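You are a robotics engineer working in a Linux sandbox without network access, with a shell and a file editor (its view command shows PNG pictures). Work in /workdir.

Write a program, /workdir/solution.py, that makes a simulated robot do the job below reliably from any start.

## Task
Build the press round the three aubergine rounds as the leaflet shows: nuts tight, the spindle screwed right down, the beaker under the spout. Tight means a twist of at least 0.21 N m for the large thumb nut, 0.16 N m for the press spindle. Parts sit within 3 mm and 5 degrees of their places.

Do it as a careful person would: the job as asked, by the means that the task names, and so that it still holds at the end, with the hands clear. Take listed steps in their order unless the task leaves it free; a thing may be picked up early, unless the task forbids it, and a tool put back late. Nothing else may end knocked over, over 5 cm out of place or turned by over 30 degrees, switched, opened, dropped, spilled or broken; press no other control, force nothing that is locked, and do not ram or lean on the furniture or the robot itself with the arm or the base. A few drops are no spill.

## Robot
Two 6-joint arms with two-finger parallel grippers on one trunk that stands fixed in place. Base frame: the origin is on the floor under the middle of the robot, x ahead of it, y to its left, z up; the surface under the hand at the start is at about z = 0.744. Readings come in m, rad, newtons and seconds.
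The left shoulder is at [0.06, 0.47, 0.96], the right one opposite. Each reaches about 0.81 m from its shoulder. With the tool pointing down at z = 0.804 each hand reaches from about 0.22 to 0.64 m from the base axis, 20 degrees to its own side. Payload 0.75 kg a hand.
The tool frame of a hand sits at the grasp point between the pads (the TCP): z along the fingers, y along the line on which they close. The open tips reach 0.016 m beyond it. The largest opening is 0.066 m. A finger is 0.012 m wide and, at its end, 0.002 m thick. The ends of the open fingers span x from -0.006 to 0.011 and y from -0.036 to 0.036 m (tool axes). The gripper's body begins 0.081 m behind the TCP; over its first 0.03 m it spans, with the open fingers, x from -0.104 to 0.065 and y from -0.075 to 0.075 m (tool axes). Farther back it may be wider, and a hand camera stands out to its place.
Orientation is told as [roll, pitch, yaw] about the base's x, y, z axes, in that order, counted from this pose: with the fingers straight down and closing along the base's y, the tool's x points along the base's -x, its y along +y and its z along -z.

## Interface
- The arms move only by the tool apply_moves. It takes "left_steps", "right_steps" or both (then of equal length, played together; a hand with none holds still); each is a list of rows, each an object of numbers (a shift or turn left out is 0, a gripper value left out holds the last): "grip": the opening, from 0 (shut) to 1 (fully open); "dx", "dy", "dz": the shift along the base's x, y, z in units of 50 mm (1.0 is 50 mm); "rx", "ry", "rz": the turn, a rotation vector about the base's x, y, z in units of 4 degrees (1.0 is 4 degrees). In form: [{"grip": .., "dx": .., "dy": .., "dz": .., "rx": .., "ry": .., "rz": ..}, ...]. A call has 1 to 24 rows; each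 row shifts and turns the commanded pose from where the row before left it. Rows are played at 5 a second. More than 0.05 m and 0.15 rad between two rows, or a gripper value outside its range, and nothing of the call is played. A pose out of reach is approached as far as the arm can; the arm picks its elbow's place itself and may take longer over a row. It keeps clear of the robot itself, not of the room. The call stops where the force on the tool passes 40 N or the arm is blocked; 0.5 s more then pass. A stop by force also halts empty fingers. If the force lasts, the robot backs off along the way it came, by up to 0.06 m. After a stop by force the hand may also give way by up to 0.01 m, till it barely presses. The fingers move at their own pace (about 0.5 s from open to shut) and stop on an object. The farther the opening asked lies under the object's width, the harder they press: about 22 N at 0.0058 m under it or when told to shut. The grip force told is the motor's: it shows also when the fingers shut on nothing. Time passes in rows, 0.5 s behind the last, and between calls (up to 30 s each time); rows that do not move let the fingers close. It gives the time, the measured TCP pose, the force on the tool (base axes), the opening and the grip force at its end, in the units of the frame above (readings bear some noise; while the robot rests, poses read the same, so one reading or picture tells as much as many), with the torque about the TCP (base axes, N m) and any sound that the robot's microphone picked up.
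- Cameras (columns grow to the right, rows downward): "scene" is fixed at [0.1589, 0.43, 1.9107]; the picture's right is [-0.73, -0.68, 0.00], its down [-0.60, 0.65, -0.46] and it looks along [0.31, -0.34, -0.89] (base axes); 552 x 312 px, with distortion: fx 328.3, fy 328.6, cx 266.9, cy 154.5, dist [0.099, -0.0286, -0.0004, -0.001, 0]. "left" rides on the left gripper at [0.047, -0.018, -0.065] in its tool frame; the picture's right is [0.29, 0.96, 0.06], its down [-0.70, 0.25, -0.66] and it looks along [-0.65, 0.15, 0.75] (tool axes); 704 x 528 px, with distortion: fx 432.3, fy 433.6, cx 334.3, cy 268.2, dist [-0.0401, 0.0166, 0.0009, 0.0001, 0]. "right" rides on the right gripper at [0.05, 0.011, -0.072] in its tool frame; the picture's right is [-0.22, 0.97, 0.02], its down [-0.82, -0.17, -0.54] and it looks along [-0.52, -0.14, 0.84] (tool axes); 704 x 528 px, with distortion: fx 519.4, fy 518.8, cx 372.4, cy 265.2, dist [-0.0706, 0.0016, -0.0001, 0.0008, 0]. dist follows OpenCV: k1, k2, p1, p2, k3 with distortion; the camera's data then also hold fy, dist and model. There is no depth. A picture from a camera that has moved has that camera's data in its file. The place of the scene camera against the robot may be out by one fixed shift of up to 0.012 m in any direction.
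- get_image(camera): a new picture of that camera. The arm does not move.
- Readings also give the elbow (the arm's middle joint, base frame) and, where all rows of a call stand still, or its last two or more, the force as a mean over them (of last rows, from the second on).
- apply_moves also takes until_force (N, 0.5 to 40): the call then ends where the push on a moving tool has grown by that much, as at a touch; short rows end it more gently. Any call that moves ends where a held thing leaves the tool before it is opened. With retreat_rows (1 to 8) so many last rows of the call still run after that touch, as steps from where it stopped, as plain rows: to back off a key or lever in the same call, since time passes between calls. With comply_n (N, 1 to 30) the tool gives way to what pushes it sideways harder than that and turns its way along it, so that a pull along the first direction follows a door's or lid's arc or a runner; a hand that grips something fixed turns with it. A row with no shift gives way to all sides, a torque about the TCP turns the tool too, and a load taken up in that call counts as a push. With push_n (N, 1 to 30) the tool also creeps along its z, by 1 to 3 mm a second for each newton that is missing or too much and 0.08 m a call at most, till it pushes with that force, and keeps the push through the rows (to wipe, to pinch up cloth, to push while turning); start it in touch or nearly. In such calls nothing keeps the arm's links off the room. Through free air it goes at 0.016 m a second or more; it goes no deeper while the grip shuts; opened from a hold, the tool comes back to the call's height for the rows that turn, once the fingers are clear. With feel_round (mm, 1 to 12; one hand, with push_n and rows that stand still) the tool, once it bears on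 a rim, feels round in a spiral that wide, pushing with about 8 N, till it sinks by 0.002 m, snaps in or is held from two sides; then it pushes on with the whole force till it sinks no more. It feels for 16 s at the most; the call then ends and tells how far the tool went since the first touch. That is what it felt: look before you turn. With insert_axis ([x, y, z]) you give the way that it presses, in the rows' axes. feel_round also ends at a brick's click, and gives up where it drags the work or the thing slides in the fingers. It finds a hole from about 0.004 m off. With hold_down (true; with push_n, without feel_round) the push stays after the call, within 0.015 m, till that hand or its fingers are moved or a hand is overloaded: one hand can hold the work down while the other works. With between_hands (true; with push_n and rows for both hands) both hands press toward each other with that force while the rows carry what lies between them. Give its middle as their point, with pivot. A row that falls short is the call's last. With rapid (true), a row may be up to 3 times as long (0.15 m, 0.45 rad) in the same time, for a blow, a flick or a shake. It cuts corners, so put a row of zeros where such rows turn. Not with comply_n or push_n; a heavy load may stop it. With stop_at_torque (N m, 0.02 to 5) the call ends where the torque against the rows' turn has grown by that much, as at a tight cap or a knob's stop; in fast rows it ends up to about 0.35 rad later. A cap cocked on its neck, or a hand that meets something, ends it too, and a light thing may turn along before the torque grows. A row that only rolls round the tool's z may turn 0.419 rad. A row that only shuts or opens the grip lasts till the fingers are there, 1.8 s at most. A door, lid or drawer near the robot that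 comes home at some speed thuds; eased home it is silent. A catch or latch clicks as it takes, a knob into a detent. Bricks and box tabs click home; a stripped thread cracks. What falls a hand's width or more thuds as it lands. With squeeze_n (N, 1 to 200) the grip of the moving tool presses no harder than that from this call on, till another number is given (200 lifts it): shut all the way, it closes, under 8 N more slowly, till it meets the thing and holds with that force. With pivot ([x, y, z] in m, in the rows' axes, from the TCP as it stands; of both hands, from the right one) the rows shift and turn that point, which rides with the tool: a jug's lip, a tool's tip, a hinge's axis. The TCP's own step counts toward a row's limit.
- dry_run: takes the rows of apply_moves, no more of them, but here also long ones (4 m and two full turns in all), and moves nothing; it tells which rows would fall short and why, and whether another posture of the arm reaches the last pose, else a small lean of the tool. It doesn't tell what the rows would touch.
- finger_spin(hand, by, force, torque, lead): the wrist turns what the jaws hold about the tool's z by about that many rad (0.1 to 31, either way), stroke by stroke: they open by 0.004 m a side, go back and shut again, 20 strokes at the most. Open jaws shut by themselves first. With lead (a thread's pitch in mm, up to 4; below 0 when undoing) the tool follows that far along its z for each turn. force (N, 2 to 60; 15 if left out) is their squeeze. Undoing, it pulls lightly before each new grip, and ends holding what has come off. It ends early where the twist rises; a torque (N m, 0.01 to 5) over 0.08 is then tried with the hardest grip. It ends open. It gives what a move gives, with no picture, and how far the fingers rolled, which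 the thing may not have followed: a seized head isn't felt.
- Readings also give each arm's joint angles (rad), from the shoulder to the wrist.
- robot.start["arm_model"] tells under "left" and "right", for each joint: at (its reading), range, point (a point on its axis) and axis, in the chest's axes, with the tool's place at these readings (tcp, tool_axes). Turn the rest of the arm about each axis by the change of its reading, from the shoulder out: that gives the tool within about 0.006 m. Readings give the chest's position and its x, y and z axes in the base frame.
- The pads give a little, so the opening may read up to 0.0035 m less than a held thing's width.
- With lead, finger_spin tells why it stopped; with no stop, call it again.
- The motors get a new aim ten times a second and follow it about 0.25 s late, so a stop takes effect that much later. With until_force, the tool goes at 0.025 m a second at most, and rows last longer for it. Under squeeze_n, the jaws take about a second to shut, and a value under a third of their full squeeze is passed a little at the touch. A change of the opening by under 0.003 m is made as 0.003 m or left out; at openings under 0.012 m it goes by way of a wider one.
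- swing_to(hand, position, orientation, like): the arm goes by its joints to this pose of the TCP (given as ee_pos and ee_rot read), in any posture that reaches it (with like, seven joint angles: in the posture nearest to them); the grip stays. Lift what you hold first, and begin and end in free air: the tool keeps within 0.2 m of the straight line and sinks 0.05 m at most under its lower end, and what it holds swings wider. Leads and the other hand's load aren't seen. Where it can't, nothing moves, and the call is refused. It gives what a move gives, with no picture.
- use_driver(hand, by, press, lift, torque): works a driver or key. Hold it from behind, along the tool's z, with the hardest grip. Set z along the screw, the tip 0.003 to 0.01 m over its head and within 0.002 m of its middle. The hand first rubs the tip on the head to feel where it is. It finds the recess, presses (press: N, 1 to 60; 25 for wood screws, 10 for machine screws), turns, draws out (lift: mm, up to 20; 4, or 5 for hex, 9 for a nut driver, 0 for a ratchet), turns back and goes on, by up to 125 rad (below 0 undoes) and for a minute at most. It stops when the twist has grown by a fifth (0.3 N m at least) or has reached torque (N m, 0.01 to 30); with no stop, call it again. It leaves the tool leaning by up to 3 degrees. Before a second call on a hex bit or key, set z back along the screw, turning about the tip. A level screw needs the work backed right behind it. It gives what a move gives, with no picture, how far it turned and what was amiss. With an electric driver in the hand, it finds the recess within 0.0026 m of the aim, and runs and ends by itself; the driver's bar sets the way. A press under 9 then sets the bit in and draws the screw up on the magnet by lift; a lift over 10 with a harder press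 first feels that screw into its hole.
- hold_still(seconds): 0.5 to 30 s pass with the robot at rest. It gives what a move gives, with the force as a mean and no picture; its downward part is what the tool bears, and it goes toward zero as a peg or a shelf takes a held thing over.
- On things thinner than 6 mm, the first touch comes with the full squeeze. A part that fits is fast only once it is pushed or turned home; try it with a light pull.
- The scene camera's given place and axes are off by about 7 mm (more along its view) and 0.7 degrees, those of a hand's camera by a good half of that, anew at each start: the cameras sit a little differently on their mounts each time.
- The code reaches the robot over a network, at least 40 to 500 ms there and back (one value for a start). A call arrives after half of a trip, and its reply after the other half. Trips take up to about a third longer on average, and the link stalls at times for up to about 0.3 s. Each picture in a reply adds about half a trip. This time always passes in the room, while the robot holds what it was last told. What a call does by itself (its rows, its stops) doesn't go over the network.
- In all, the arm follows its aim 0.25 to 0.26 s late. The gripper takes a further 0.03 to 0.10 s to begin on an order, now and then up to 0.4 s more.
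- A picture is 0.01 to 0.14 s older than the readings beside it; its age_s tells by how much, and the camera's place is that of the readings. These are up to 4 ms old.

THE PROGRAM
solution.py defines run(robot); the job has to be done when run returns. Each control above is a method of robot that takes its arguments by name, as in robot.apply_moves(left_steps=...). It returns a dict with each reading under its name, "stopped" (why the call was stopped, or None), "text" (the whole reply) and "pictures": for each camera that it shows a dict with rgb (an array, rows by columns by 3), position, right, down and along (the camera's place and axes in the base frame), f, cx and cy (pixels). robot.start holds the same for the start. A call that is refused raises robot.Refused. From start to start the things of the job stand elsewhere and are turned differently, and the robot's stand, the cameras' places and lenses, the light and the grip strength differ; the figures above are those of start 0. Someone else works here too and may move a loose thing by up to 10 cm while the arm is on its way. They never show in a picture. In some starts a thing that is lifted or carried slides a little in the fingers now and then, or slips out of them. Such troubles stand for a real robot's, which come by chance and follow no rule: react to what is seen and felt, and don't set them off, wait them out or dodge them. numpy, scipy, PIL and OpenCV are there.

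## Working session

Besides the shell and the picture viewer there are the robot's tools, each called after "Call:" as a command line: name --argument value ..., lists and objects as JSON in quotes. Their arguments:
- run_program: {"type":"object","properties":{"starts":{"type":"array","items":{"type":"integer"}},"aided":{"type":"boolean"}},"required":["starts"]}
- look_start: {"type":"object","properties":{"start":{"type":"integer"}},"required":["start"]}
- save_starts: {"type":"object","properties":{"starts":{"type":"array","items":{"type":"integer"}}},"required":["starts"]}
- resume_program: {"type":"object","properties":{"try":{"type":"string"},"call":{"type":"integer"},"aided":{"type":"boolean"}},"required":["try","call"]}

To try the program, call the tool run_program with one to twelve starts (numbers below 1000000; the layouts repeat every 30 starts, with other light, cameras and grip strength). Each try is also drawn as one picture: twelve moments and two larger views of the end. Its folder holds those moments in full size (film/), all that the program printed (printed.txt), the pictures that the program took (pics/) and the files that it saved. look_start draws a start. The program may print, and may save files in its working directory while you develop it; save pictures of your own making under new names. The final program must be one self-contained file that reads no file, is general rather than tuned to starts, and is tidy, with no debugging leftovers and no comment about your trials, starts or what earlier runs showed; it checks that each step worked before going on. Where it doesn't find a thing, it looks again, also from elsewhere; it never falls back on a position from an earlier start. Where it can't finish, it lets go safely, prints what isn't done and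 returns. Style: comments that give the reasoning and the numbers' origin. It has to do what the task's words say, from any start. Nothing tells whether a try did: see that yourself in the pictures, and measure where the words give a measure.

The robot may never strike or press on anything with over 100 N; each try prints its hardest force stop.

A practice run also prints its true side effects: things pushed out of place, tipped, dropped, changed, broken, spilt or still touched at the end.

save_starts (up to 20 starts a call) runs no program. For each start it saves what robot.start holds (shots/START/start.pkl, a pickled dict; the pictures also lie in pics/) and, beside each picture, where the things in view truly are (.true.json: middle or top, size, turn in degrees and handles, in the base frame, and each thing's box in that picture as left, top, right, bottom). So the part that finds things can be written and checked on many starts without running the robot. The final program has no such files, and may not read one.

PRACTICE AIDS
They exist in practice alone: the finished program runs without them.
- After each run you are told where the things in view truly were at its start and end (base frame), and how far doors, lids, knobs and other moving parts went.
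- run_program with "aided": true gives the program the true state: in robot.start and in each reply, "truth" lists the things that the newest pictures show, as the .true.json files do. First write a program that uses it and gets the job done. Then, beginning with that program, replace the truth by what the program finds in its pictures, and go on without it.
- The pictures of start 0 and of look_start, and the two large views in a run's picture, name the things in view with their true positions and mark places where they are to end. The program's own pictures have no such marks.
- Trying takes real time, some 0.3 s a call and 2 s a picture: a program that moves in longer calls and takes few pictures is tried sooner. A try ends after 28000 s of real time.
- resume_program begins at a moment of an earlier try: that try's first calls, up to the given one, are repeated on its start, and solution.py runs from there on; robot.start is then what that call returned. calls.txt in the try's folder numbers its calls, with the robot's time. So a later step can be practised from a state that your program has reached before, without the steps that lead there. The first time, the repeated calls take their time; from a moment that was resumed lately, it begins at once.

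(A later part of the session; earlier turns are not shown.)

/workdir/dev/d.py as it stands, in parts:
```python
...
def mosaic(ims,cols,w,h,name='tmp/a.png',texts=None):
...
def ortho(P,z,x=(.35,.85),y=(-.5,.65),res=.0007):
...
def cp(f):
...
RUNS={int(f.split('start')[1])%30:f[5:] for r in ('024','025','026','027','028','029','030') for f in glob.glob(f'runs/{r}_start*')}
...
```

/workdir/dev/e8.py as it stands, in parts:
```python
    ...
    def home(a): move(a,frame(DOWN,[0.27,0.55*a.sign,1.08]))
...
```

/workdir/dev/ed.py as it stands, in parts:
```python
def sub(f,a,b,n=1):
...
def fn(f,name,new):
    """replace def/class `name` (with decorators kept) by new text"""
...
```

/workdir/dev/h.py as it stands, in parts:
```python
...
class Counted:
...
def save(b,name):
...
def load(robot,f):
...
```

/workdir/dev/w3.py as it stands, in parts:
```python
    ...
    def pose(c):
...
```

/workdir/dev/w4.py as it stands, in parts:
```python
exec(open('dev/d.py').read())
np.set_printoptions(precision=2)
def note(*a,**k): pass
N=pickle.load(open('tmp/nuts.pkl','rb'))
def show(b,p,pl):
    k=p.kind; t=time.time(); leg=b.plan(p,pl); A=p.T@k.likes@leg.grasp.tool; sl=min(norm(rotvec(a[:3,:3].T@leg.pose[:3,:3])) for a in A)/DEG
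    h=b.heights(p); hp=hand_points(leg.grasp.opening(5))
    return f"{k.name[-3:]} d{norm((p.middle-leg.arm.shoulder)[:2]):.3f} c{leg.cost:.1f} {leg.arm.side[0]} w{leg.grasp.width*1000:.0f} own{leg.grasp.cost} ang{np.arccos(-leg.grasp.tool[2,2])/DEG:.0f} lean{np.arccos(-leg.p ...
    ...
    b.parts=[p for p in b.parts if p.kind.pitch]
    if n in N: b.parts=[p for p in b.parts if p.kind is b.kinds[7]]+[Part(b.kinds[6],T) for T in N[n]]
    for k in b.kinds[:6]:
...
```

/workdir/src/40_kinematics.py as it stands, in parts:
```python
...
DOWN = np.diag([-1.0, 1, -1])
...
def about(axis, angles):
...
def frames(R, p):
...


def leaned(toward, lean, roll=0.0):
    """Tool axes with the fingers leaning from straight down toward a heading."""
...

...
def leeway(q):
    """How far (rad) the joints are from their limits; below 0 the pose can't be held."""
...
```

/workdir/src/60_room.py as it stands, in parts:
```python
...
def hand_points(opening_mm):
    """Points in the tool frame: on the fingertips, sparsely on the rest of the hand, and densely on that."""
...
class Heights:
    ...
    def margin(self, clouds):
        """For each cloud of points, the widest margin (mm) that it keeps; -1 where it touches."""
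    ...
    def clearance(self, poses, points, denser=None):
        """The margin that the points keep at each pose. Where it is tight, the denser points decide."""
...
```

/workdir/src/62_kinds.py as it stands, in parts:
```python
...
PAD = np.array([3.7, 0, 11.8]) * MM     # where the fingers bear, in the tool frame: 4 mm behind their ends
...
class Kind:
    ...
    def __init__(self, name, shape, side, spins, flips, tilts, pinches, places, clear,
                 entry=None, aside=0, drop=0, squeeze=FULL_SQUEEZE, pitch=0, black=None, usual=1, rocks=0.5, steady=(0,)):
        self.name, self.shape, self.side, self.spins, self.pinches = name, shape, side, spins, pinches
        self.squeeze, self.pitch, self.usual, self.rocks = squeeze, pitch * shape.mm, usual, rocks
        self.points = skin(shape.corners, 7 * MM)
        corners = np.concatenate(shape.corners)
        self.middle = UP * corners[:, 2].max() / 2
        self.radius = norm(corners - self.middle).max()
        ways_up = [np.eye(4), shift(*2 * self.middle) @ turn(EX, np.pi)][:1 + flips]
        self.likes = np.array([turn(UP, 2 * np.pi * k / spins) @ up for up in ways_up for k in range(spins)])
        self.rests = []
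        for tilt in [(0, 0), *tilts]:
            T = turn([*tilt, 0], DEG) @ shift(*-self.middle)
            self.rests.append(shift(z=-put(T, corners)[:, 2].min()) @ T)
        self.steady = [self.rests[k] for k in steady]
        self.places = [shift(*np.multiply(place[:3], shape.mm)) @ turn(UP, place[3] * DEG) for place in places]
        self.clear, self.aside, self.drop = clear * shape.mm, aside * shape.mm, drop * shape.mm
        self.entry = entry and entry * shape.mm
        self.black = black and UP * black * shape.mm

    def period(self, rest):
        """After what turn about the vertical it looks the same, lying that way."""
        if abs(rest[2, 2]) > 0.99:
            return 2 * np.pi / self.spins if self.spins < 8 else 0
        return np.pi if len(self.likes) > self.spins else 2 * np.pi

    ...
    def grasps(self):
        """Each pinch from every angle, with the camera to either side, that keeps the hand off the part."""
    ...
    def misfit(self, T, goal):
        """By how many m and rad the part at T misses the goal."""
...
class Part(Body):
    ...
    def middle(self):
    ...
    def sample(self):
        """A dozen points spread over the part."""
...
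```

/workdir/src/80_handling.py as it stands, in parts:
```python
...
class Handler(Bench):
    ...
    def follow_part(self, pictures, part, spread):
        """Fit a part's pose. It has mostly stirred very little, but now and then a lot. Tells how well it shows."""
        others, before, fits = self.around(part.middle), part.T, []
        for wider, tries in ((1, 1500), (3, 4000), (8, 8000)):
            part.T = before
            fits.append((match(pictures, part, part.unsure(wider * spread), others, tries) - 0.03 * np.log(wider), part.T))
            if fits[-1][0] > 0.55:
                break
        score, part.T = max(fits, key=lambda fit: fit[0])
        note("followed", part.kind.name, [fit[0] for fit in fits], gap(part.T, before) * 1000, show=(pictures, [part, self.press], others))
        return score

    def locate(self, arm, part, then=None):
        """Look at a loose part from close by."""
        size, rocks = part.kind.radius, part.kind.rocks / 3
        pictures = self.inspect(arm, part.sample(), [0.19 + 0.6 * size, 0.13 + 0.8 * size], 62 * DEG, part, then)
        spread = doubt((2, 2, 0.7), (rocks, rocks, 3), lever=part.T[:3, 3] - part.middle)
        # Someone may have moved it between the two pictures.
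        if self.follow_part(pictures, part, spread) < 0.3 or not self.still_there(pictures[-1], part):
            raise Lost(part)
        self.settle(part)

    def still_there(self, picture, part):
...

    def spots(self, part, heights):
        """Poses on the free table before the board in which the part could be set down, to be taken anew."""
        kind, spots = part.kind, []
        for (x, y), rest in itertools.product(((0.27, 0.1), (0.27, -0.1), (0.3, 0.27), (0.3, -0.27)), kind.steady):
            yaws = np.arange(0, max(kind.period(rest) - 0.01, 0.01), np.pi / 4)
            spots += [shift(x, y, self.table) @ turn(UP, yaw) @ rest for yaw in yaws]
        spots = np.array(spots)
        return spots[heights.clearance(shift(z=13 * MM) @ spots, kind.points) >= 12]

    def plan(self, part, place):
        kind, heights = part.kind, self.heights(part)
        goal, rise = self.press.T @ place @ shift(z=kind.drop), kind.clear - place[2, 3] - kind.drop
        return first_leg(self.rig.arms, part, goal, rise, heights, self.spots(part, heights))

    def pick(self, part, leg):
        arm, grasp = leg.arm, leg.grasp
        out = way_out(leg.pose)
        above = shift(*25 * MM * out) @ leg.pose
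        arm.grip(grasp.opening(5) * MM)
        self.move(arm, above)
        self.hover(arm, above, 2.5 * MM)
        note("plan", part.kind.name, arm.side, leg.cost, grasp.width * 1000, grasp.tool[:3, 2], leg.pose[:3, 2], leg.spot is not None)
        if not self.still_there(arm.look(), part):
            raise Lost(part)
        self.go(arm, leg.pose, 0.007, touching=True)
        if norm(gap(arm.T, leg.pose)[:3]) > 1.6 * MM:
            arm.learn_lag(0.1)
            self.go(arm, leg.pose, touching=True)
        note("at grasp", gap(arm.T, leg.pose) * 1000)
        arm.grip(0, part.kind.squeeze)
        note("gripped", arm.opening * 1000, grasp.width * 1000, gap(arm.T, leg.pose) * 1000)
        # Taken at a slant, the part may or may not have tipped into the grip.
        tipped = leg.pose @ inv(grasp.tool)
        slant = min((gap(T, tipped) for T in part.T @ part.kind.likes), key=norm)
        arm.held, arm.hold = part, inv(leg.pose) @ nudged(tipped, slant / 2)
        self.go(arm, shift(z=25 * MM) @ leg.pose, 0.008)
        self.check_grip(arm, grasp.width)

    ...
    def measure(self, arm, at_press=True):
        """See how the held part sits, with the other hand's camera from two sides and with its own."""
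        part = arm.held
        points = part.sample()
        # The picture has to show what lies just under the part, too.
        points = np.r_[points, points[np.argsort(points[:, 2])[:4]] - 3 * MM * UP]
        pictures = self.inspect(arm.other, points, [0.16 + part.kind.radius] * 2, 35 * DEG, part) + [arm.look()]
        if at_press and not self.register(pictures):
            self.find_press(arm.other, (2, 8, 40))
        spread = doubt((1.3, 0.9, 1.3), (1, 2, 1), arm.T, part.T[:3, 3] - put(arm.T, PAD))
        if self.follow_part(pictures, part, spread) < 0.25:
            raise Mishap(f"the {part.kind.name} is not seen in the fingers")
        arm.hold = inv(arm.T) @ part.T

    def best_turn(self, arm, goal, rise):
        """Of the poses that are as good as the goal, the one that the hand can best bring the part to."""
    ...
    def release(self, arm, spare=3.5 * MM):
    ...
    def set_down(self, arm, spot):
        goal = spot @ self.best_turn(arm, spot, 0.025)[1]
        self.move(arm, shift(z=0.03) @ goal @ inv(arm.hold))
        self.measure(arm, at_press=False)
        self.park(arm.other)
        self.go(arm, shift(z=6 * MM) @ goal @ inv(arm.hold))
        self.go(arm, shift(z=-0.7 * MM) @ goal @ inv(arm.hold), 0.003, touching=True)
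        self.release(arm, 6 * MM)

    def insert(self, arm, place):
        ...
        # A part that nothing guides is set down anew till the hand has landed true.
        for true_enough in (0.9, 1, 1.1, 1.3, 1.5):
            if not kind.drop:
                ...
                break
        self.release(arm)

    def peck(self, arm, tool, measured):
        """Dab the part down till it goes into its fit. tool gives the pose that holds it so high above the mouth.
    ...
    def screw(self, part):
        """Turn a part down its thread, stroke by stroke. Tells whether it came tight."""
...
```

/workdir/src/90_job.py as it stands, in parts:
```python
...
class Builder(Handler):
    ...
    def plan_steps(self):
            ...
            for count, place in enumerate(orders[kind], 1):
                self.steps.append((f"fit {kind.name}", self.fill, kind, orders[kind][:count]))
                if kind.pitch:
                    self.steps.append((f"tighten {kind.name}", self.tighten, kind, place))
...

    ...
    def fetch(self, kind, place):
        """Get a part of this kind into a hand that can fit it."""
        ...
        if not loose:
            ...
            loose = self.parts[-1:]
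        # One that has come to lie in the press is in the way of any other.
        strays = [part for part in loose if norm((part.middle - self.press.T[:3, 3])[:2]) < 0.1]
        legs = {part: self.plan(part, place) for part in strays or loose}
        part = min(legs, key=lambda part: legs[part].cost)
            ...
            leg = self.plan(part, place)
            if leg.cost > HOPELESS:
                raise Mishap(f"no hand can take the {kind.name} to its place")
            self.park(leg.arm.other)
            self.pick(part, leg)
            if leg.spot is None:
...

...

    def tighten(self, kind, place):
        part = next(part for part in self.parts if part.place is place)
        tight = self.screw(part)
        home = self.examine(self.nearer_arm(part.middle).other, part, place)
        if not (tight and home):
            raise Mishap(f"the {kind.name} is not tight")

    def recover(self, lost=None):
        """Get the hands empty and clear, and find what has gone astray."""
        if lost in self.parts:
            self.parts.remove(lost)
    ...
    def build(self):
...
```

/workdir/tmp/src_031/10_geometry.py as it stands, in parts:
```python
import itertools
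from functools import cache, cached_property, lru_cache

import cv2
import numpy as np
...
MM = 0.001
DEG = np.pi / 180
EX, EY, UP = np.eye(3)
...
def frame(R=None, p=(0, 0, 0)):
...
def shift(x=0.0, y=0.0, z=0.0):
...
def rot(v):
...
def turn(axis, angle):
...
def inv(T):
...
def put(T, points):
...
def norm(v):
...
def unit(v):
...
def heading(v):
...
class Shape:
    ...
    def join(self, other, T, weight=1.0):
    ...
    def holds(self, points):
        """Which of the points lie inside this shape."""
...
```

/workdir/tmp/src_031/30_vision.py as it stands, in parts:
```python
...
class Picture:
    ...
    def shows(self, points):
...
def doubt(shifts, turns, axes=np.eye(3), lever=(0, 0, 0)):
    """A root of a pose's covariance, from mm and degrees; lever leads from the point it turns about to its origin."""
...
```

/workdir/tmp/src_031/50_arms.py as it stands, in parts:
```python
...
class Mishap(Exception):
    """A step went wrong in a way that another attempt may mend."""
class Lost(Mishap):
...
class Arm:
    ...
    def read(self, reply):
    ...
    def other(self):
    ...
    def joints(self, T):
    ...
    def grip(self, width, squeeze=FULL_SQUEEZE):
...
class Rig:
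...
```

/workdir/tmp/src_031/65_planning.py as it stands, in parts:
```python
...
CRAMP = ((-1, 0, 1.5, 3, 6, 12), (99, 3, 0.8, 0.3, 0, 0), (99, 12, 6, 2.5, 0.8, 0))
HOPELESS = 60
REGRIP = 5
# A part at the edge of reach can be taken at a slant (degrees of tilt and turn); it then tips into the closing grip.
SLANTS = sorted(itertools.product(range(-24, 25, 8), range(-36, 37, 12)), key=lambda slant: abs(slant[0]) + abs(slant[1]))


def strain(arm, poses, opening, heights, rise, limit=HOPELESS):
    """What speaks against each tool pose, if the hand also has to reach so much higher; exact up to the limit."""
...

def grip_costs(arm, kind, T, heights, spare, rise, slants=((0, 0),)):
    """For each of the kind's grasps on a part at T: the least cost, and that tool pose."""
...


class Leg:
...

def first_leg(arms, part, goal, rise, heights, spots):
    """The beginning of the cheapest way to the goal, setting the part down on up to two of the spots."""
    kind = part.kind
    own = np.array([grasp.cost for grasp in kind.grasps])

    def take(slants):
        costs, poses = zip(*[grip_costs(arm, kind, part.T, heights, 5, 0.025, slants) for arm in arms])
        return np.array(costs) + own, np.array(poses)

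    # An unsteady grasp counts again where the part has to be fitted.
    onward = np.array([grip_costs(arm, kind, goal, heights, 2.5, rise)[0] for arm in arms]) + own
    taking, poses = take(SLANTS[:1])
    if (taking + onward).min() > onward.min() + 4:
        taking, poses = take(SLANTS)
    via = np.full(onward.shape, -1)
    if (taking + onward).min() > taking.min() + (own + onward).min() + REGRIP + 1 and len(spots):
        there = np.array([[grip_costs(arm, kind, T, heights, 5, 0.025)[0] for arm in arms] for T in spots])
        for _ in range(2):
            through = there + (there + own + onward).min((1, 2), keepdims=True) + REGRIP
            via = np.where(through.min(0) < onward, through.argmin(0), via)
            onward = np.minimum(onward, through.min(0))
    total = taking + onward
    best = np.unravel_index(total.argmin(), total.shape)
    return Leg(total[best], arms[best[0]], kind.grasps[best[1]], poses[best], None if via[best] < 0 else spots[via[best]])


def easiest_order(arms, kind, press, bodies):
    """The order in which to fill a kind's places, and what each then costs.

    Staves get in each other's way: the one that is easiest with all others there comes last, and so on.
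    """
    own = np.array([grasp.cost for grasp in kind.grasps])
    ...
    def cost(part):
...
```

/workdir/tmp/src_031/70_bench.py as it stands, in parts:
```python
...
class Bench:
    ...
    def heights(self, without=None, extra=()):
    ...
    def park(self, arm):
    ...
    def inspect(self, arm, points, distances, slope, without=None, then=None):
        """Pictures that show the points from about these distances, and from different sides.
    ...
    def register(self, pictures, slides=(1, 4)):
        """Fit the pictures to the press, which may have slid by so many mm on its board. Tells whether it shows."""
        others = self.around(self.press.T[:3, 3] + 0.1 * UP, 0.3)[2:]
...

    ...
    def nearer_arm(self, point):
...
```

```bash
cd /workdir; cat > /tmp/e.py <<'E'
exec(open('/workdir/dev/ed.py').read())
sub('90','''                self.steps.append((f"fit {kind.name}", self.fill, kind, orders[kind][:count]))
''','''                stack = [other for other in orders[kind][:count] if norm((other - place)[:2, 3]) < MM]
                self.steps.append((f"fit {kind.name}", self.fit, kind, stack))
''')
fn('90','is_home','')
fn('90','examine','''
    def part_at(self, place):
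        return next((part for part in self.parts if part.place is place), None)

    def examine(self, first, parts):
        """Look how parts sit in the press; if that arm's camera doesn't find them, with the other's."""
        top = parts[-1]
        for arm in (first, first.other):
            self.park(arm.other)
            pictures = self.inspect(arm, top.sample(), [0.17 + top.kind.radius] * 2, 40 * DEG, top)
            self.register(pictures)
            unseen = [part for part in parts if not self.follow_part(
                pictures, part, doubt((1, 1, 2.5), 0.8, lever=part.T[:3, 3] - part.middle))]
            if not unseen:
                return
        raise Lost(unseen[-1])

    def sits(self, part, play=0.0):
        """Whether a part is in its place, or at most so much above it."""
        kind, goal = part.kind, self.press.T @ part.place
        above = np.clip((part.middle - put(goal, kind.middle))[2], 0, play)
        off, askew = kind.misfit(part.T, shift(z=above) @ goal)
        note("checked", off * 1000, askew / DEG, put(inv(goal), part.T[:3, 3]) * 1000)
        # Where no fit vouches for the task's 3 mm, twice the pictures' error of 0.4 mm is kept in hand.
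        return off < (3 if kind.drop else 2.2) * MM and askew < 4.5 * DEG

    def put_aside(self, arm):
        """Set the held part on the table: in a way that it will stay in if possible, else just as it hangs."""
        part = arm.held
        self.park(arm.other)
        for rests in (part.kind.steady, [shift(z=2 * MM) @ part.kind.lying(DOWN @ arm.hold[:3, :3])]):
            spots = self.spots(part, self.heights(part), rests)
            costs = [self.best_turn(arm, spot, 0.025)[0] for spot in spots]
            if min(costs, default=99) < HOPELESS:
                return self.set_down(arm, spots[np.argmin(costs)])
        raise Mishap(f"there is no room to put the {part.kind.name} down")
''')
sub('90','''        # One that has come to lie in the press is in the way of any other.
        strays = [part for part in loose if norm((part.middle - self.press.T[:3, 3])[:2]) < 0.1]
''','''        # One that lies amiss in the press is in the way of any other, and whatever lies on it is in its way.
        strays = [part for part in loose if norm((part.middle - self.press.T[:3, 3])[:2]) < 0.1]
        strays.sort(key=lambda part: part.middle[2])
        while len(strays) > 1:
            part = strays.pop()
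            leg = first_leg(self.rig.arms, part, part.T, 0.025, self.heights(part), ())
            self.pick(part, leg)
            self.put_aside(leg.arm)
''')
sub('90','''            if leg.cost > HOPELESS:
                raise Mishap(f"no hand can take the {kind.name} to its place")
            self.park(leg.arm.other)
''','')
sub('80','''        arm, grasp = leg.arm, leg.grasp
''','''        arm, grasp = leg.arm, leg.grasp
        if leg.cost > HOPELESS:
            raise Mishap(f"no hand can take the {part.kind.name} to its place")
        self.park(arm.other)
''')
fn('90','fit','''
    def fit(self, kind, stack):
        """Have a part sit in each place of a stack. A screwed one only has to stand on its thread."""
        arm = self.rig.left
        for place in stack:
            if not self.part_at(place):
                arm = self.fetch(kind, place)
                part = self.insert(arm, place)
                # Threads take hold some five turns from home.
                part.place, part.T = place, self.press.T @ place @ shift(z=5.5 * kind.pitch)
        parts = [self.part_at(place) for place in stack]
        self.examine(arm.other, parts)
        amiss = list(itertools.dropwhile(lambda part: self.sits(part, kind.drop if kind.pitch else 0), parts))
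        for part in amiss:
            part.place = None
        if amiss:
            raise Mishap(f"the {kind.name} does not sit in its place")
''')
fn('90','tighten','''
    def tighten(self, kind, place):
        if not self.part_at(place):
            self.fit(kind, [place])
        part = self.part_at(place)
        tight = self.screw(part)
        self.examine(self.nearer_arm(part.middle).other, [part])
        if not (tight and self.sits(part)):
            raise Mishap(f"the {kind.name} is not tight")
''')
sub('90','''                self.park(arm.other)
                spots = self.spots(arm.held, self.heights(arm.held))
                self.set_down(arm, min(spots, key=lambda spot: self.best_turn(arm, spot, 0.025)[0]))
''','''                self.put_aside(arm)
''')
sub('80','''                break
        self.release(arm)
''','''                break
        return self.release(arm)
''')
sub('80','def spots(self, part, heights):','def spots(self, part, heights, rests):')
sub('80','(0.3, -0.27)), kind.steady)','(0.3, -0.27)), rests)')
sub('80','self.spots(part, heights))','self.spots(part, heights, kind.steady))')
sub('80','Tells how well it shows."""','Tells whether it shows."""')
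sub('80','''others))
        return score
''','''others))
        if score < 0.27:
            part.T = before
        return score >= 0.27
''')
sub('80','if self.follow_part(pictures, part, spread) < 0.3 or not self.still_there(pictures[-1], part):','if not (self.follow_part(pictures, part, spread) and self.still_there(pictures[-1], part)):')
sub('80','if self.follow_part(pictures, part, spread) < 0.25:','if not self.follow_part(pictures, part, spread):')
sub('62','''        self.rests = []
        for tilt in [(0, 0), *tilts]:
            T = turn([*tilt, 0], DEG) @ shift(*-self.middle)
            self.rests.append(shift(z=-put(T, corners)[:, 2].min()) @ T)
''','''        self.rests = [self.lying(rot(np.multiply((*tilt, 0), DEG))) for tilt in [(0, 0), *tilts]]
''')
sub('62','''    def period(self, rest):''','''    def lying(self, R):
        """Its pose on the ground when turned that way, with its middle over the origin."""
        T = frame(R) @ shift(*-self.middle)
        return shift(z=-put(T, np.concatenate(self.shape.corners))[:, 2].min()) @ T

    def period(self, rest):''')
E
python /tmp/e.py; cat > dev/r2.py <<'E'
def run(robot):
    b=Builder(Rig(Counted(robot)))
    def only():
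        b.steps[1:]=[s for s in b.steps[1:] if any(k in s[0] for k in ('nearer','crossbar','nut','spindle'))]
    b.steps.append(('filter',only))
    try: b.build()
    except Exception as e: note(traceback.format_exc()); print(repr(e))
    save(b,'end')
E
sed -i "s/^def checkpoint.*/def checkpoint(b): save(b,'survey' if b.steps and b.steps[0][0]=='build the press' else f'{len(b.steps):02d}'); note('NEXT',b.steps[:1] and b.steps[0][0])/" dev/h.py
python dev/w4.py 12 4 7 11 16 19 & python dev/w4.py 12 17 21 26 28; wait
```

```text
17 nut d0.694 c8.8 l w28 own0 ang52 lean32 sl0  q[1.17 0.69 0.02 0.73] cl0.0,3.0 1s
4 nut d0.712 c15.0 l w29 own2 ang60 lean60 sl0  q[1.18 0.88 1.27 0.65] cl3.0,1.5 1s
17 dle d0.694 c1.7 l w38 own0 ang45 lean30 sl0  q[ 1.03  0.93 -0.14  0.66] cl3.0,21.0 0s
4 dle d0.661 c0.9 l w38 own0 ang38 lean37 sl0  q[ 0.85  1.13 -0.35  0.55] cl21.0,21.0 0s
21 nut d0.672 c5.5 l w29 own0 ang75 lean26 sl0  q[1.15 0.71 0.21 0.9 ] cl1.5,12.0 1s
7 nut d0.699 c10.6 l w28 own2 ang60 lean39 sl8  q[1.1  0.92 0.29 0.48] cl1.5,6.0 1s
7 dle d0.647 c1.3 l w38 own0 ang52 lean24 sl0  q[0.93 1.14 0.02 0.67] cl3.0,21.0 0s
21 dle d0.630 c10.3 l w38 own0 ang120 lean37 sl0 RG q[ 1.01  1.06 -0.71  0.68] cl3.0,6.0 1s
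26 nut d0.723 c24.3 l w28 own5 ang60 lean40 sl16  q[1.19 0.68 0.04 0.56] cl0.0,3.0 1s
26 dle d0.714 c16.6 l w11 own2 ang98 lean43 sl8 RG q[1.13 0.83 0.24 0.42] cl1.5,6.0 1s
28 nut d0.706 c9.5 l w30 own2 ang38 lean38 sl0  q[1.19 0.76 0.34 0.55] cl1.5,6.0 1s
28 dle d0.688 c2.4 l w40 own0 ang38 lean31 sl0  q[ 1.04  0.91 -0.3   0.7 ] cl6.0,12.0 0s
11 nut d0.727 c22.9 l w29 own5 ang98 lean49 sl16 RG q[1.15 0.82 0.45 0.37] cl3.0,3.0 5s
11 dle d0.673 c6.1 l w38 own0 ang60 lean37 sl8  q[ 0.92  1.14 -0.33  0.47] cl3.0,12.0 0s
16 nut d0.716 c18.6 l w30 own2 ang60 lean41 sl16  q[1.18 0.76 0.05 0.5 ] cl0.0,3.0 1s
16 dle d0.656 c3.3 l w40 own0 ang45 lean40 sl0  q[ 0.96  1.14 -0.77  0.66] cl3.0,12.0 0s
19 nut d0.691 c2.2 l w28 own0 ang38 lean37 sl0  q[ 1.08  0.92 -0.06  0.5 ] cl1.5,12.0 0s
```

```bash
cd /workdir; sed 's/if n in N: b.parts=\[p for p in b.parts if p.kind is b.kinds\[7\]\]+/if n in N: b.parts=/' dev/w4.py > dev/w5.py; python dev/w5.py 1 4 7 11 & python dev/w5.py 1 16 26 28; wait
```

```text
16 nut d0.716 c9.9 l w30 own2 ang60 lean39 sl0  q[1.19 0.7  0.08 0.58] cl1.5,6.0 1s
4 nut d0.712 c4.0 l w29 own0 ang52 lean52 sl0  q[1.09 0.99 1.   0.36] cl1.5,6.0 1s
26 nut d0.723 c24.3 l w28 own5 ang60 lean40 sl16  q[1.19 0.68 0.04 0.56] cl0.0,3.0 1s
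7 nut d0.699 c10.6 l w28 own2 ang60 lean39 sl8  q[1.1  0.92 0.29 0.48] cl1.5,6.0 1s
28 nut d0.706 c9.5 l w30 own2 ang38 lean38 sl0  q[1.19 0.76 0.34 0.55] cl1.5,6.0 1s
11 nut d0.727 c22.9 l w29 own5 ang98 lean49 sl16 RG q[1.15 0.82 0.45 0.37] cl3.0,3.0 5s
```

```bash
cd /workdir; cat > dev/w6.py <<'E'
exec(open('dev/d.py').read())
np.set_printoptions(precision=2)
def note(*a,**k): pass
N=pickle.load(open('tmp/nuts.pkl','rb'))
for n in map(int,sys.argv[1:]):
    b=cp(RUNS[n]+'/survey'); s=b.board.shape.mm; k=b.kinds[6]; arm=b.rig.left
    p=Part(k,max(N[n],key=lambda T:T[0,3])); b.parts=[]; b.press.T=b.board.T@shift(-92*s,15*s); h=b.heights()
    ah=heading(p.middle-arm.shoulder); ax=p.T[:3,2]
    tw,le,ro=(g.ravel() for g in np.meshgrid(np.arange(-50,51,2)*DEG,np.arange(26,76,1.5)*DEG,np.arange(-120,121,2)*DEG))
    R=leaned(ah+tw,le,ro); mis=np.arcsin(R[:,:,1]@ax)
    print(n,'radial',(ah-heading(b.board.T[:3,0]))/DEG)
    for name,back,z,wid,m in (('c',0,10,30.5,abs(mis)<3*DEG),('c',3,12.5,30.5,abs(mis)<3*DEG),('c',4.5,14.5,30.5,abs(mis)<3*DEG),('c',7,11,30,abs(mis)<3*DEG),('rim',12,9.8,10,abs(mis)>80*DEG)):
        Rm=R[m]; f=unit(Rm[:,:,2]-np.outer(Rm[:,:,2]@ax,ax)); P=frames(Rm,put(p.T,[0,0,z*s])-back*s*f-Rm@PAD)
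        lw=leeway(arm.joints(P)); ok=lw>0; out=[]
        for op in (round(wid*s)+6,round(wid*s)+10,56):
            hp=hand_points(op)
            if not ok.any(): continue
            a=h.clearance(P[ok],hp[0]); c=h.clearance(P[ok],*hp[1:]); cost=np.interp(a,CRAMP[0],CRAMP[1])+np.interp(c,CRAMP[0],CRAMP[2])-lw[ok]; i=cost.argmin()
            out.append(f'op{op} cl{a[i]},{c[i]} tw{tw[m][ok][i]/DEG:.0f} le{le[m][ok][i]/DEG:.0f} ro{ro[m][ok][i]/DEG:.0f} lw{lw[ok][i]:.2f}')
        print('  ',name,back,z,ok.sum(),' | '.join(out))
E
python dev/w6.py 26 7 & python dev/w6.py 11 16; wait
```

```text
26 radial -8.660900497179863
   c 0 10 507 op6 cl-1.0,-1.0 tw10 le50 ro2 lw0.05 | op10 cl0.0,-1.0 tw-4 le42 ro-8 lw0.00 | op56 cl0.0,-1.0 tw0 le46 ro-4 lw0.03
   c 3 12.5 634 op6 cl0.0,-1.0 tw0 le47 ro-6 lw0.06 | op10 cl1.5,-1.0 tw-10 le44 ro-10 lw0.02 | op56 cl1.5,1.5 tw2 le41 ro-4 lw0.00
   c 4.5 14.5 707 op6 cl1.5,-1.0 tw-4 le47 ro-2 lw0.07 | op10 cl1.5,-1.0 tw-4 le47 ro-2 lw0.07 | op56 cl3.0,3.0 tw-2 le42 ro-4 lw0.03
   c 7 11 792 op6 cl0.0,-1.0 tw-14 le44 ro-12 lw0.03 | op10 cl0.0,-1.0 tw-8 le44 ro-8 lw0.05 | op56 cl0.0,3.0 tw-12 le48 ro-10 lw0.07
   rim 12 9.8 166 op6 cl-1.0,-1.0 tw-18 le60 ro-98 lw0.07 | op10 cl-1.0,-1.0 tw-18 le60 ro-98 lw0.07 | op56 cl-1.0,-1.0 tw-18 le60 ro-98 lw0.07
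7 radial -14.63145763950233
   c 0 10 1344 op6 cl0.0,1.5 tw-4 le34 ro-12 lw0.01 | op10 cl0.0,1.5 tw-2 le34 ro-10 lw0.01 | op56 cl1.5,6.0 tw0 le34 ro-10 lw0.01
   c 3 12.5 1502 op6 cl1.5,1.5 tw2 le34 ro-8 lw0.03 | op10 cl1.5,1.5 tw0 le34 ro-10 lw0.03 | op56 cl3.0,6.0 tw-6 le36 ro-12 lw0.07
   c 4.5 14.5 1590 op6 cl1.5,1.5 tw-16 le35 ro-16 lw0.03 | op10 cl3.0,1.5 tw-18 le35 ro-16 lw0.02 | op56 cl3.0,6.0 tw0 le38 ro-6 lw0.09
   c 7 11 1698 op6 cl0.0,0.0 tw-12 le32 ro-16 lw0.01 | op10 cl0.0,0.0 tw0 le30 ro-10 lw0.01 | op56 cl0.0,12.0 tw2 le30 ro-6 lw0.01
   rim 12 9.8 294 op6 cl-1.0,-1.0 tw26 le59 ro-86 lw0.10 | op10 cl-1.0,-1.0 tw26 le59 ro-86 lw0.10 | op56 cl-1.0,-1.0 tw26 le59 ro-86 lw0.10
11 radial -13.86041348969768
   c 0 10 491 op6 cl0.0,6.0 tw20 le52 ro2 lw0.00 | op10 cl0.0,3.0 tw18 le53 ro2 lw0.02 | op56 cl1.5,-1.0 tw2 le46 ro-8 lw0.03
   c 3 12.5 544 op6 cl3.0,6.0 tw18 le53 ro2 lw0.03 | op10 cl3.0,6.0 tw20 le54 ro4 lw0.02 | op56 cl3.0,-1.0 tw-2 le48 ro-10 lw0.06
   c 4.5 14.5 558 op6 cl3.0,6.0 tw18 le54 ro0 lw0.04 | op10 cl3.0,6.0 tw20 le56 ro4 lw0.03 | op56 cl6.0,-1.0 tw8 le44 ro-2 lw0.01
   c 7 11 694 op6 cl3.0,6.0 tw18 le56 ro0 lw0.06 | op10 cl3.0,6.0 tw20 le56 ro2 lw0.05 | op56 cl3.0,-1.0 tw8 le48 ro-4 lw0.07
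   rim 12 9.8 3050 op6 cl6.0,12.0 tw12 le48 ro-94 lw0.09 | op10 cl3.0,12.0 tw12 le48 ro-94 lw0.09 | op56 cl-1.0,3.0 tw0 le38 ro-110 lw0.01
16 radial -8.893017445241771
   c 0 10 676 op6 cl0.0,6.0 tw0 le46 ro0 lw0.06 | op10 cl0.0,6.0 tw0 le46 ro0 lw0.06 | op56 cl1.5,6.0 tw12 le42 ro4 lw0.01
   c 3 12.5 822 op6 cl1.5,12.0 tw0 le40 ro-6 lw0.02 | op10 cl3.0,12.0 tw-6 le40 ro-6 lw0.01 | op56 cl3.0,6.0 tw4 le41 ro-2 lw0.03
   c 4.5 14.5 900 op6 cl3.0,12.0 tw0 le46 ro0 lw0.08 | op10 cl3.0,12.0 tw0 le46 ro0 lw0.08 | op56 cl3.0,12.0 tw16 le44 ro2 lw0.03
   c 7 11 983 op6 cl1.5,6.0 tw-14 le40 ro-10 lw0.01 | op10 cl1.5,6.0 tw-10 le41 ro-10 lw0.04 | op56 cl1.5,6.0 tw20 le46 ro4 lw0.03
   rim 12 9.8 125 op6 cl0.0,-1.0 tw24 le60 ro-84 lw0.06 | op10 cl-1.0,-1.0 tw24 le60 ro-84 lw0.06 | op56 cl-1.0,-1.0 tw24 le60 ro-84 lw0.06
```

```bash
cd /workdir; cat > /tmp/e.py <<'E'
exec(open('/workdir/dev/ed.py').read())
sub('65','''# A part at the edge of reach can be taken at a slant (degrees of tilt and turn); it then tips into the closing grip.
SLANTS = sorted(itertools.product(range(-24, 25, 8), range(-36, 37, 12)), key=lambda slant: abs(slant[0]) + abs(slant[1]))
''','''# A part at the edge of reach can be taken at a slant, and then tips into the closing grip; or the fingers can
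# come down wide open, astride of something. Each makeshift: its price, degrees of tilt and turn, mm more opening.
MAKESHIFTS = sorted((abs(tilt) / 4 + (tilt / 8) ** 2 + abs(yaw) / 2.5 + wider / 8, tilt, yaw, wider)
                    for tilt in (-24, -16, -8, -4, 0, 4, 8, 16, 24)
                    for yaw in (-36, -24, -12, -8, -4, 0, 4, 8, 12, 24, 36) for wider in (0, 16))
''')
fn('65','grip_costs','''
def grip_costs(arm, kind, T, heights, spare, rise, makeshift=MAKESHIFTS[0], limits=HOPELESS):
    """For each of the kind's grasps on a part at T: the least cost, exact up to its limit, and that tool pose."""
    price, tilt, yaw, wider = makeshift
    square = T @ kind.likes @ np.array([grasp.tool for grasp in kind.grasps])[:, None]
    pads, hinges = square[..., :3, :] @ np.r_[PAD, 1], unit(np.cross(square[..., :3, 1], UP))
    R = Rotation.from_rotvec(hinges.reshape(-1, 3) * tilt * DEG).as_matrix().reshape(*hinges.shape, 3)
    R = about(2, yaw * DEG) @ R @ square[..., :3, :3]
    poses = frames(R, pads - R @ PAD)
    openings = np.array([grasp.opening(spare) for grasp in kind.grasps])
    costs, limits = np.empty(poses.shape[:2]), np.broadcast_to(limits, len(poses))[:, None] - price
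    for opening in set(openings):
        these = openings == opening
        costs[these] = strain(arm, poses[these], min(opening + wider, 66), heights, rise, limits[these])
        for k in map(tuple, np.argwhere(these[:, None] & (costs < limits)) if price else ()):
            # The open fingertips have to miss the part, and the nearly shut fingers whatever they are astride of.
            if (kind.shape.holds(put(inv(T) @ poses[k], hand_points(opening)[0])).any()
                    or wider and heights.margin(put(poses[k], hand_points(opening - 5)[2])) < 0):
                costs[k] = 99
    return costs.min(1) + price, poses[np.arange(len(poses)), costs.argmin(1)]
''')
fn('65','Leg','''
class Leg(NamedTuple):
    """One carry: the arm takes the part by a grasp at a tool pose, and brings it to a spot, or else to its goal."""
    cost: float
    arm: Arm
    grasp: Grasp
    pose: np.ndarray
    opening: float
    spot: np.ndarray
''')
sub('10','from functools import cache, cached_property, lru_cache\n','from functools import cache, cached_property, lru_cache\nfrom typing import NamedTuple\n')
fn('65','first_leg','''
def first_leg(arms, part, goal, rise, heights, spots):
    """The beginning of the cheapest way to the goal, setting the part down on up to two of the spots."""
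    kind = part.kind
    own = np.array([grasp.cost for grasp in kind.grasps])

    def take(makeshifts):
        legs, least = [], HOPELESS + 1
        for makeshift, (k, arm) in itertools.product(makeshifts, enumerate(arms)):
            rest = own + onward[k]
            if not legs or (makeshift[0] + rest.min() + 1 < least and norm(part.middle - arm.shoulder) < 0.8 + kind.radius):
                costs, poses = grip_costs(arm, kind, part.T, heights, 5, 0.025, makeshift, least - rest)
                best = (costs + rest).argmin()
                legs.append(Leg((costs + rest)[best], arm, kind.grasps[best], poses[best],
                                (kind.grasps[best].opening(5) + makeshift[3]) * MM, [*spots, None][via[k, best]]))
                least = min(least, legs[-1].cost)
        return min(legs, key=lambda leg: leg.cost)

    # An unsteady grasp counts again where the part has to be fitted.
    onward = np.array([grip_costs(arm, kind, goal, heights, 2.5, rise)[0] for arm in arms]) + own
    via = np.full(onward.shape, -1)
    direct = take(MAKESHIFTS[:1])
    if direct.cost < (own + onward).min() + REGRIP:
        return direct
    there = np.array([[grip_costs(arm, kind, T, heights, 5, 0.025)[0] for arm in arms] for T in spots])
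    for _ in range(2 if len(spots) else 0):
        through = there + (there + own + onward).min((1, 2), keepdims=True) + REGRIP
        via = np.where(through.min(0) < onward, through.argmin(0), via)
        onward = np.minimum(onward, through.min(0))
    return take(MAKESHIFTS)
''')
sub('65','if not legs or (makeshift[0] + rest.min() + 1 < least and norm','if len(legs) < 2 or (makeshift[0] + rest.min() + 1 < least and norm')
sub('80','arm.grip(grasp.opening(5) * MM)','arm.grip(leg.opening)')
E
python /tmp/e.py; sed -i 's/hp=hand_points(leg.grasp.opening(5))/hp=hand_points(round(leg.opening*1000))/; s/ own{leg/ op{leg.opening*1000:.0f} own{leg/' dev/w4.py; python dev/w4.py 12 4 7 11 16 19 & python dev/w4.py 12 17 21 26 28; wait
```

```text
17 nut d0.694 c7.9 l w28 op38 own0 ang52 lean32 sl6  q[1.16 0.72 0.22 0.74] cl1.5,6.0 6s
17 dle d0.694 c1.7 l w38 op48 own0 ang45 lean30 sl0  q[ 1.03  0.93 -0.14  0.66] cl3.0,21.0 0s
4 nut d0.712 c15.0 l w29 op39 own2 ang60 lean60 sl0  q[1.18 0.88 1.27 0.65] cl3.0,1.5 7s
4 dle d0.661 c0.9 l w38 op48 own0 ang38 lean37 sl0  q[ 0.85  1.13 -0.35  0.55] cl21.0,21.0 0s
21 nut d0.672 c5.5 l w29 op39 own0 ang75 lean26 sl0  q[1.15 0.71 0.21 0.9 ] cl1.5,12.0 5s
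7 nut d0.699 c7.5 l w28 op38 own0 ang52 lean31 sl4  q[1.19 0.69 0.03 0.72] cl1.5,6.0 5s
21 dle d0.630 c10.3 l w38 op48 own0 ang120 lean37 sl0 RG q[ 1.01  1.06 -0.71  0.68] cl3.0,6.0 1s
7 dle d0.647 c1.3 l w38 op48 own0 ang52 lean24 sl0  q[0.93 1.14 0.02 0.67] cl3.0,21.0 0s
26 nut d0.723 c24.7 l w28 op38 own5 ang60 lean40 sl9  q[ 1.19  0.7  -0.1   0.57] cl0.0,3.0 7s
11 nut d0.727 c24.4 l w29 op39 own5 ang98 lean47 sl9 RG q[1.16 0.79 0.17 0.38] cl3.0,1.5 7s
11 dle d0.673 c6.9 l w38 op48 own0 ang75 lean39 sl4  q[0.92 1.17 0.47 0.43] cl1.5,12.0 1s
26 dle d0.714 c17.2 l w10 op20 own4 ang90 lean43 sl4 RG q[1.12 0.89 0.6  0.46] cl3.0,6.0 1s
28 nut d0.706 c9.5 l w30 op40 own2 ang38 lean38 sl0  q[1.19 0.76 0.34 0.55] cl1.5,6.0 5s
28 dle d0.688 c2.4 l w40 op50 own0 ang38 lean31 sl0  q[ 1.04  0.91 -0.3   0.7 ] cl6.0,12.0 0s
16 nut d0.716 c22.4 l w30 op40 own2 ang60 lean39 sl9  q[1.2  0.7  0.22 0.59] cl0.0,1.5 7s
16 dle d0.656 c3.3 l w40 op50 own0 ang45 lean40 sl0  q[ 0.96  1.14 -0.77  0.66] cl3.0,12.0 0s
19 nut d0.691 c2.2 l w28 op38 own0 ang38 lean37 sl0  q[ 1.08  0.92 -0.06  0.5 ] cl1.5,12.0 0s
```

```bash
cd /workdir; sed 's/if n in N: b.parts=\[p for p in b.parts if p.kind is b.kinds\[7\]\]+/if n in N: b.parts=/' dev/w4.py > dev/w5.py; python dev/w5.py 1 4 11 & python dev/w5.py 1 16 26; wait; cat > dev/w7.py <<'E'
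exec(open('dev/d.py').read())
ims=[]
for n in (4,11,16,26):
    b,P=pictures(n); c=put(b.board.T,[.14,.29,0]); ims.append(ortho([p for p in P if p.arm.side=='left'],c[2]+.01,(c[0]-.11,c[0]+.11),(c[1]-.13,c[1]+.13),.0005))
mosaic(ims,2,520,440,texts=(4,11,16,26))
E
python dev/w7.py
```

```text
4 nut d0.712 c4.0 l w29 op39 own0 ang52 lean52 sl0  q[1.09 0.99 1.   0.36] cl1.5,6.0 0s
16 nut d0.716 c9.9 l w30 op40 own2 ang60 lean39 sl0  q[1.19 0.7  0.08 0.58] cl1.5,6.0 6s
11 nut d0.727 c24.4 l w29 op39 own5 ang98 lean47 sl9 RG q[1.16 0.79 0.17 0.38] cl3.0,1.5 7s
26 nut d0.723 c24.7 l w28 op38 own5 ang60 lean40 sl9  q[ 1.19  0.7  -0.1   0.57] cl0.0,3.0 7s
```

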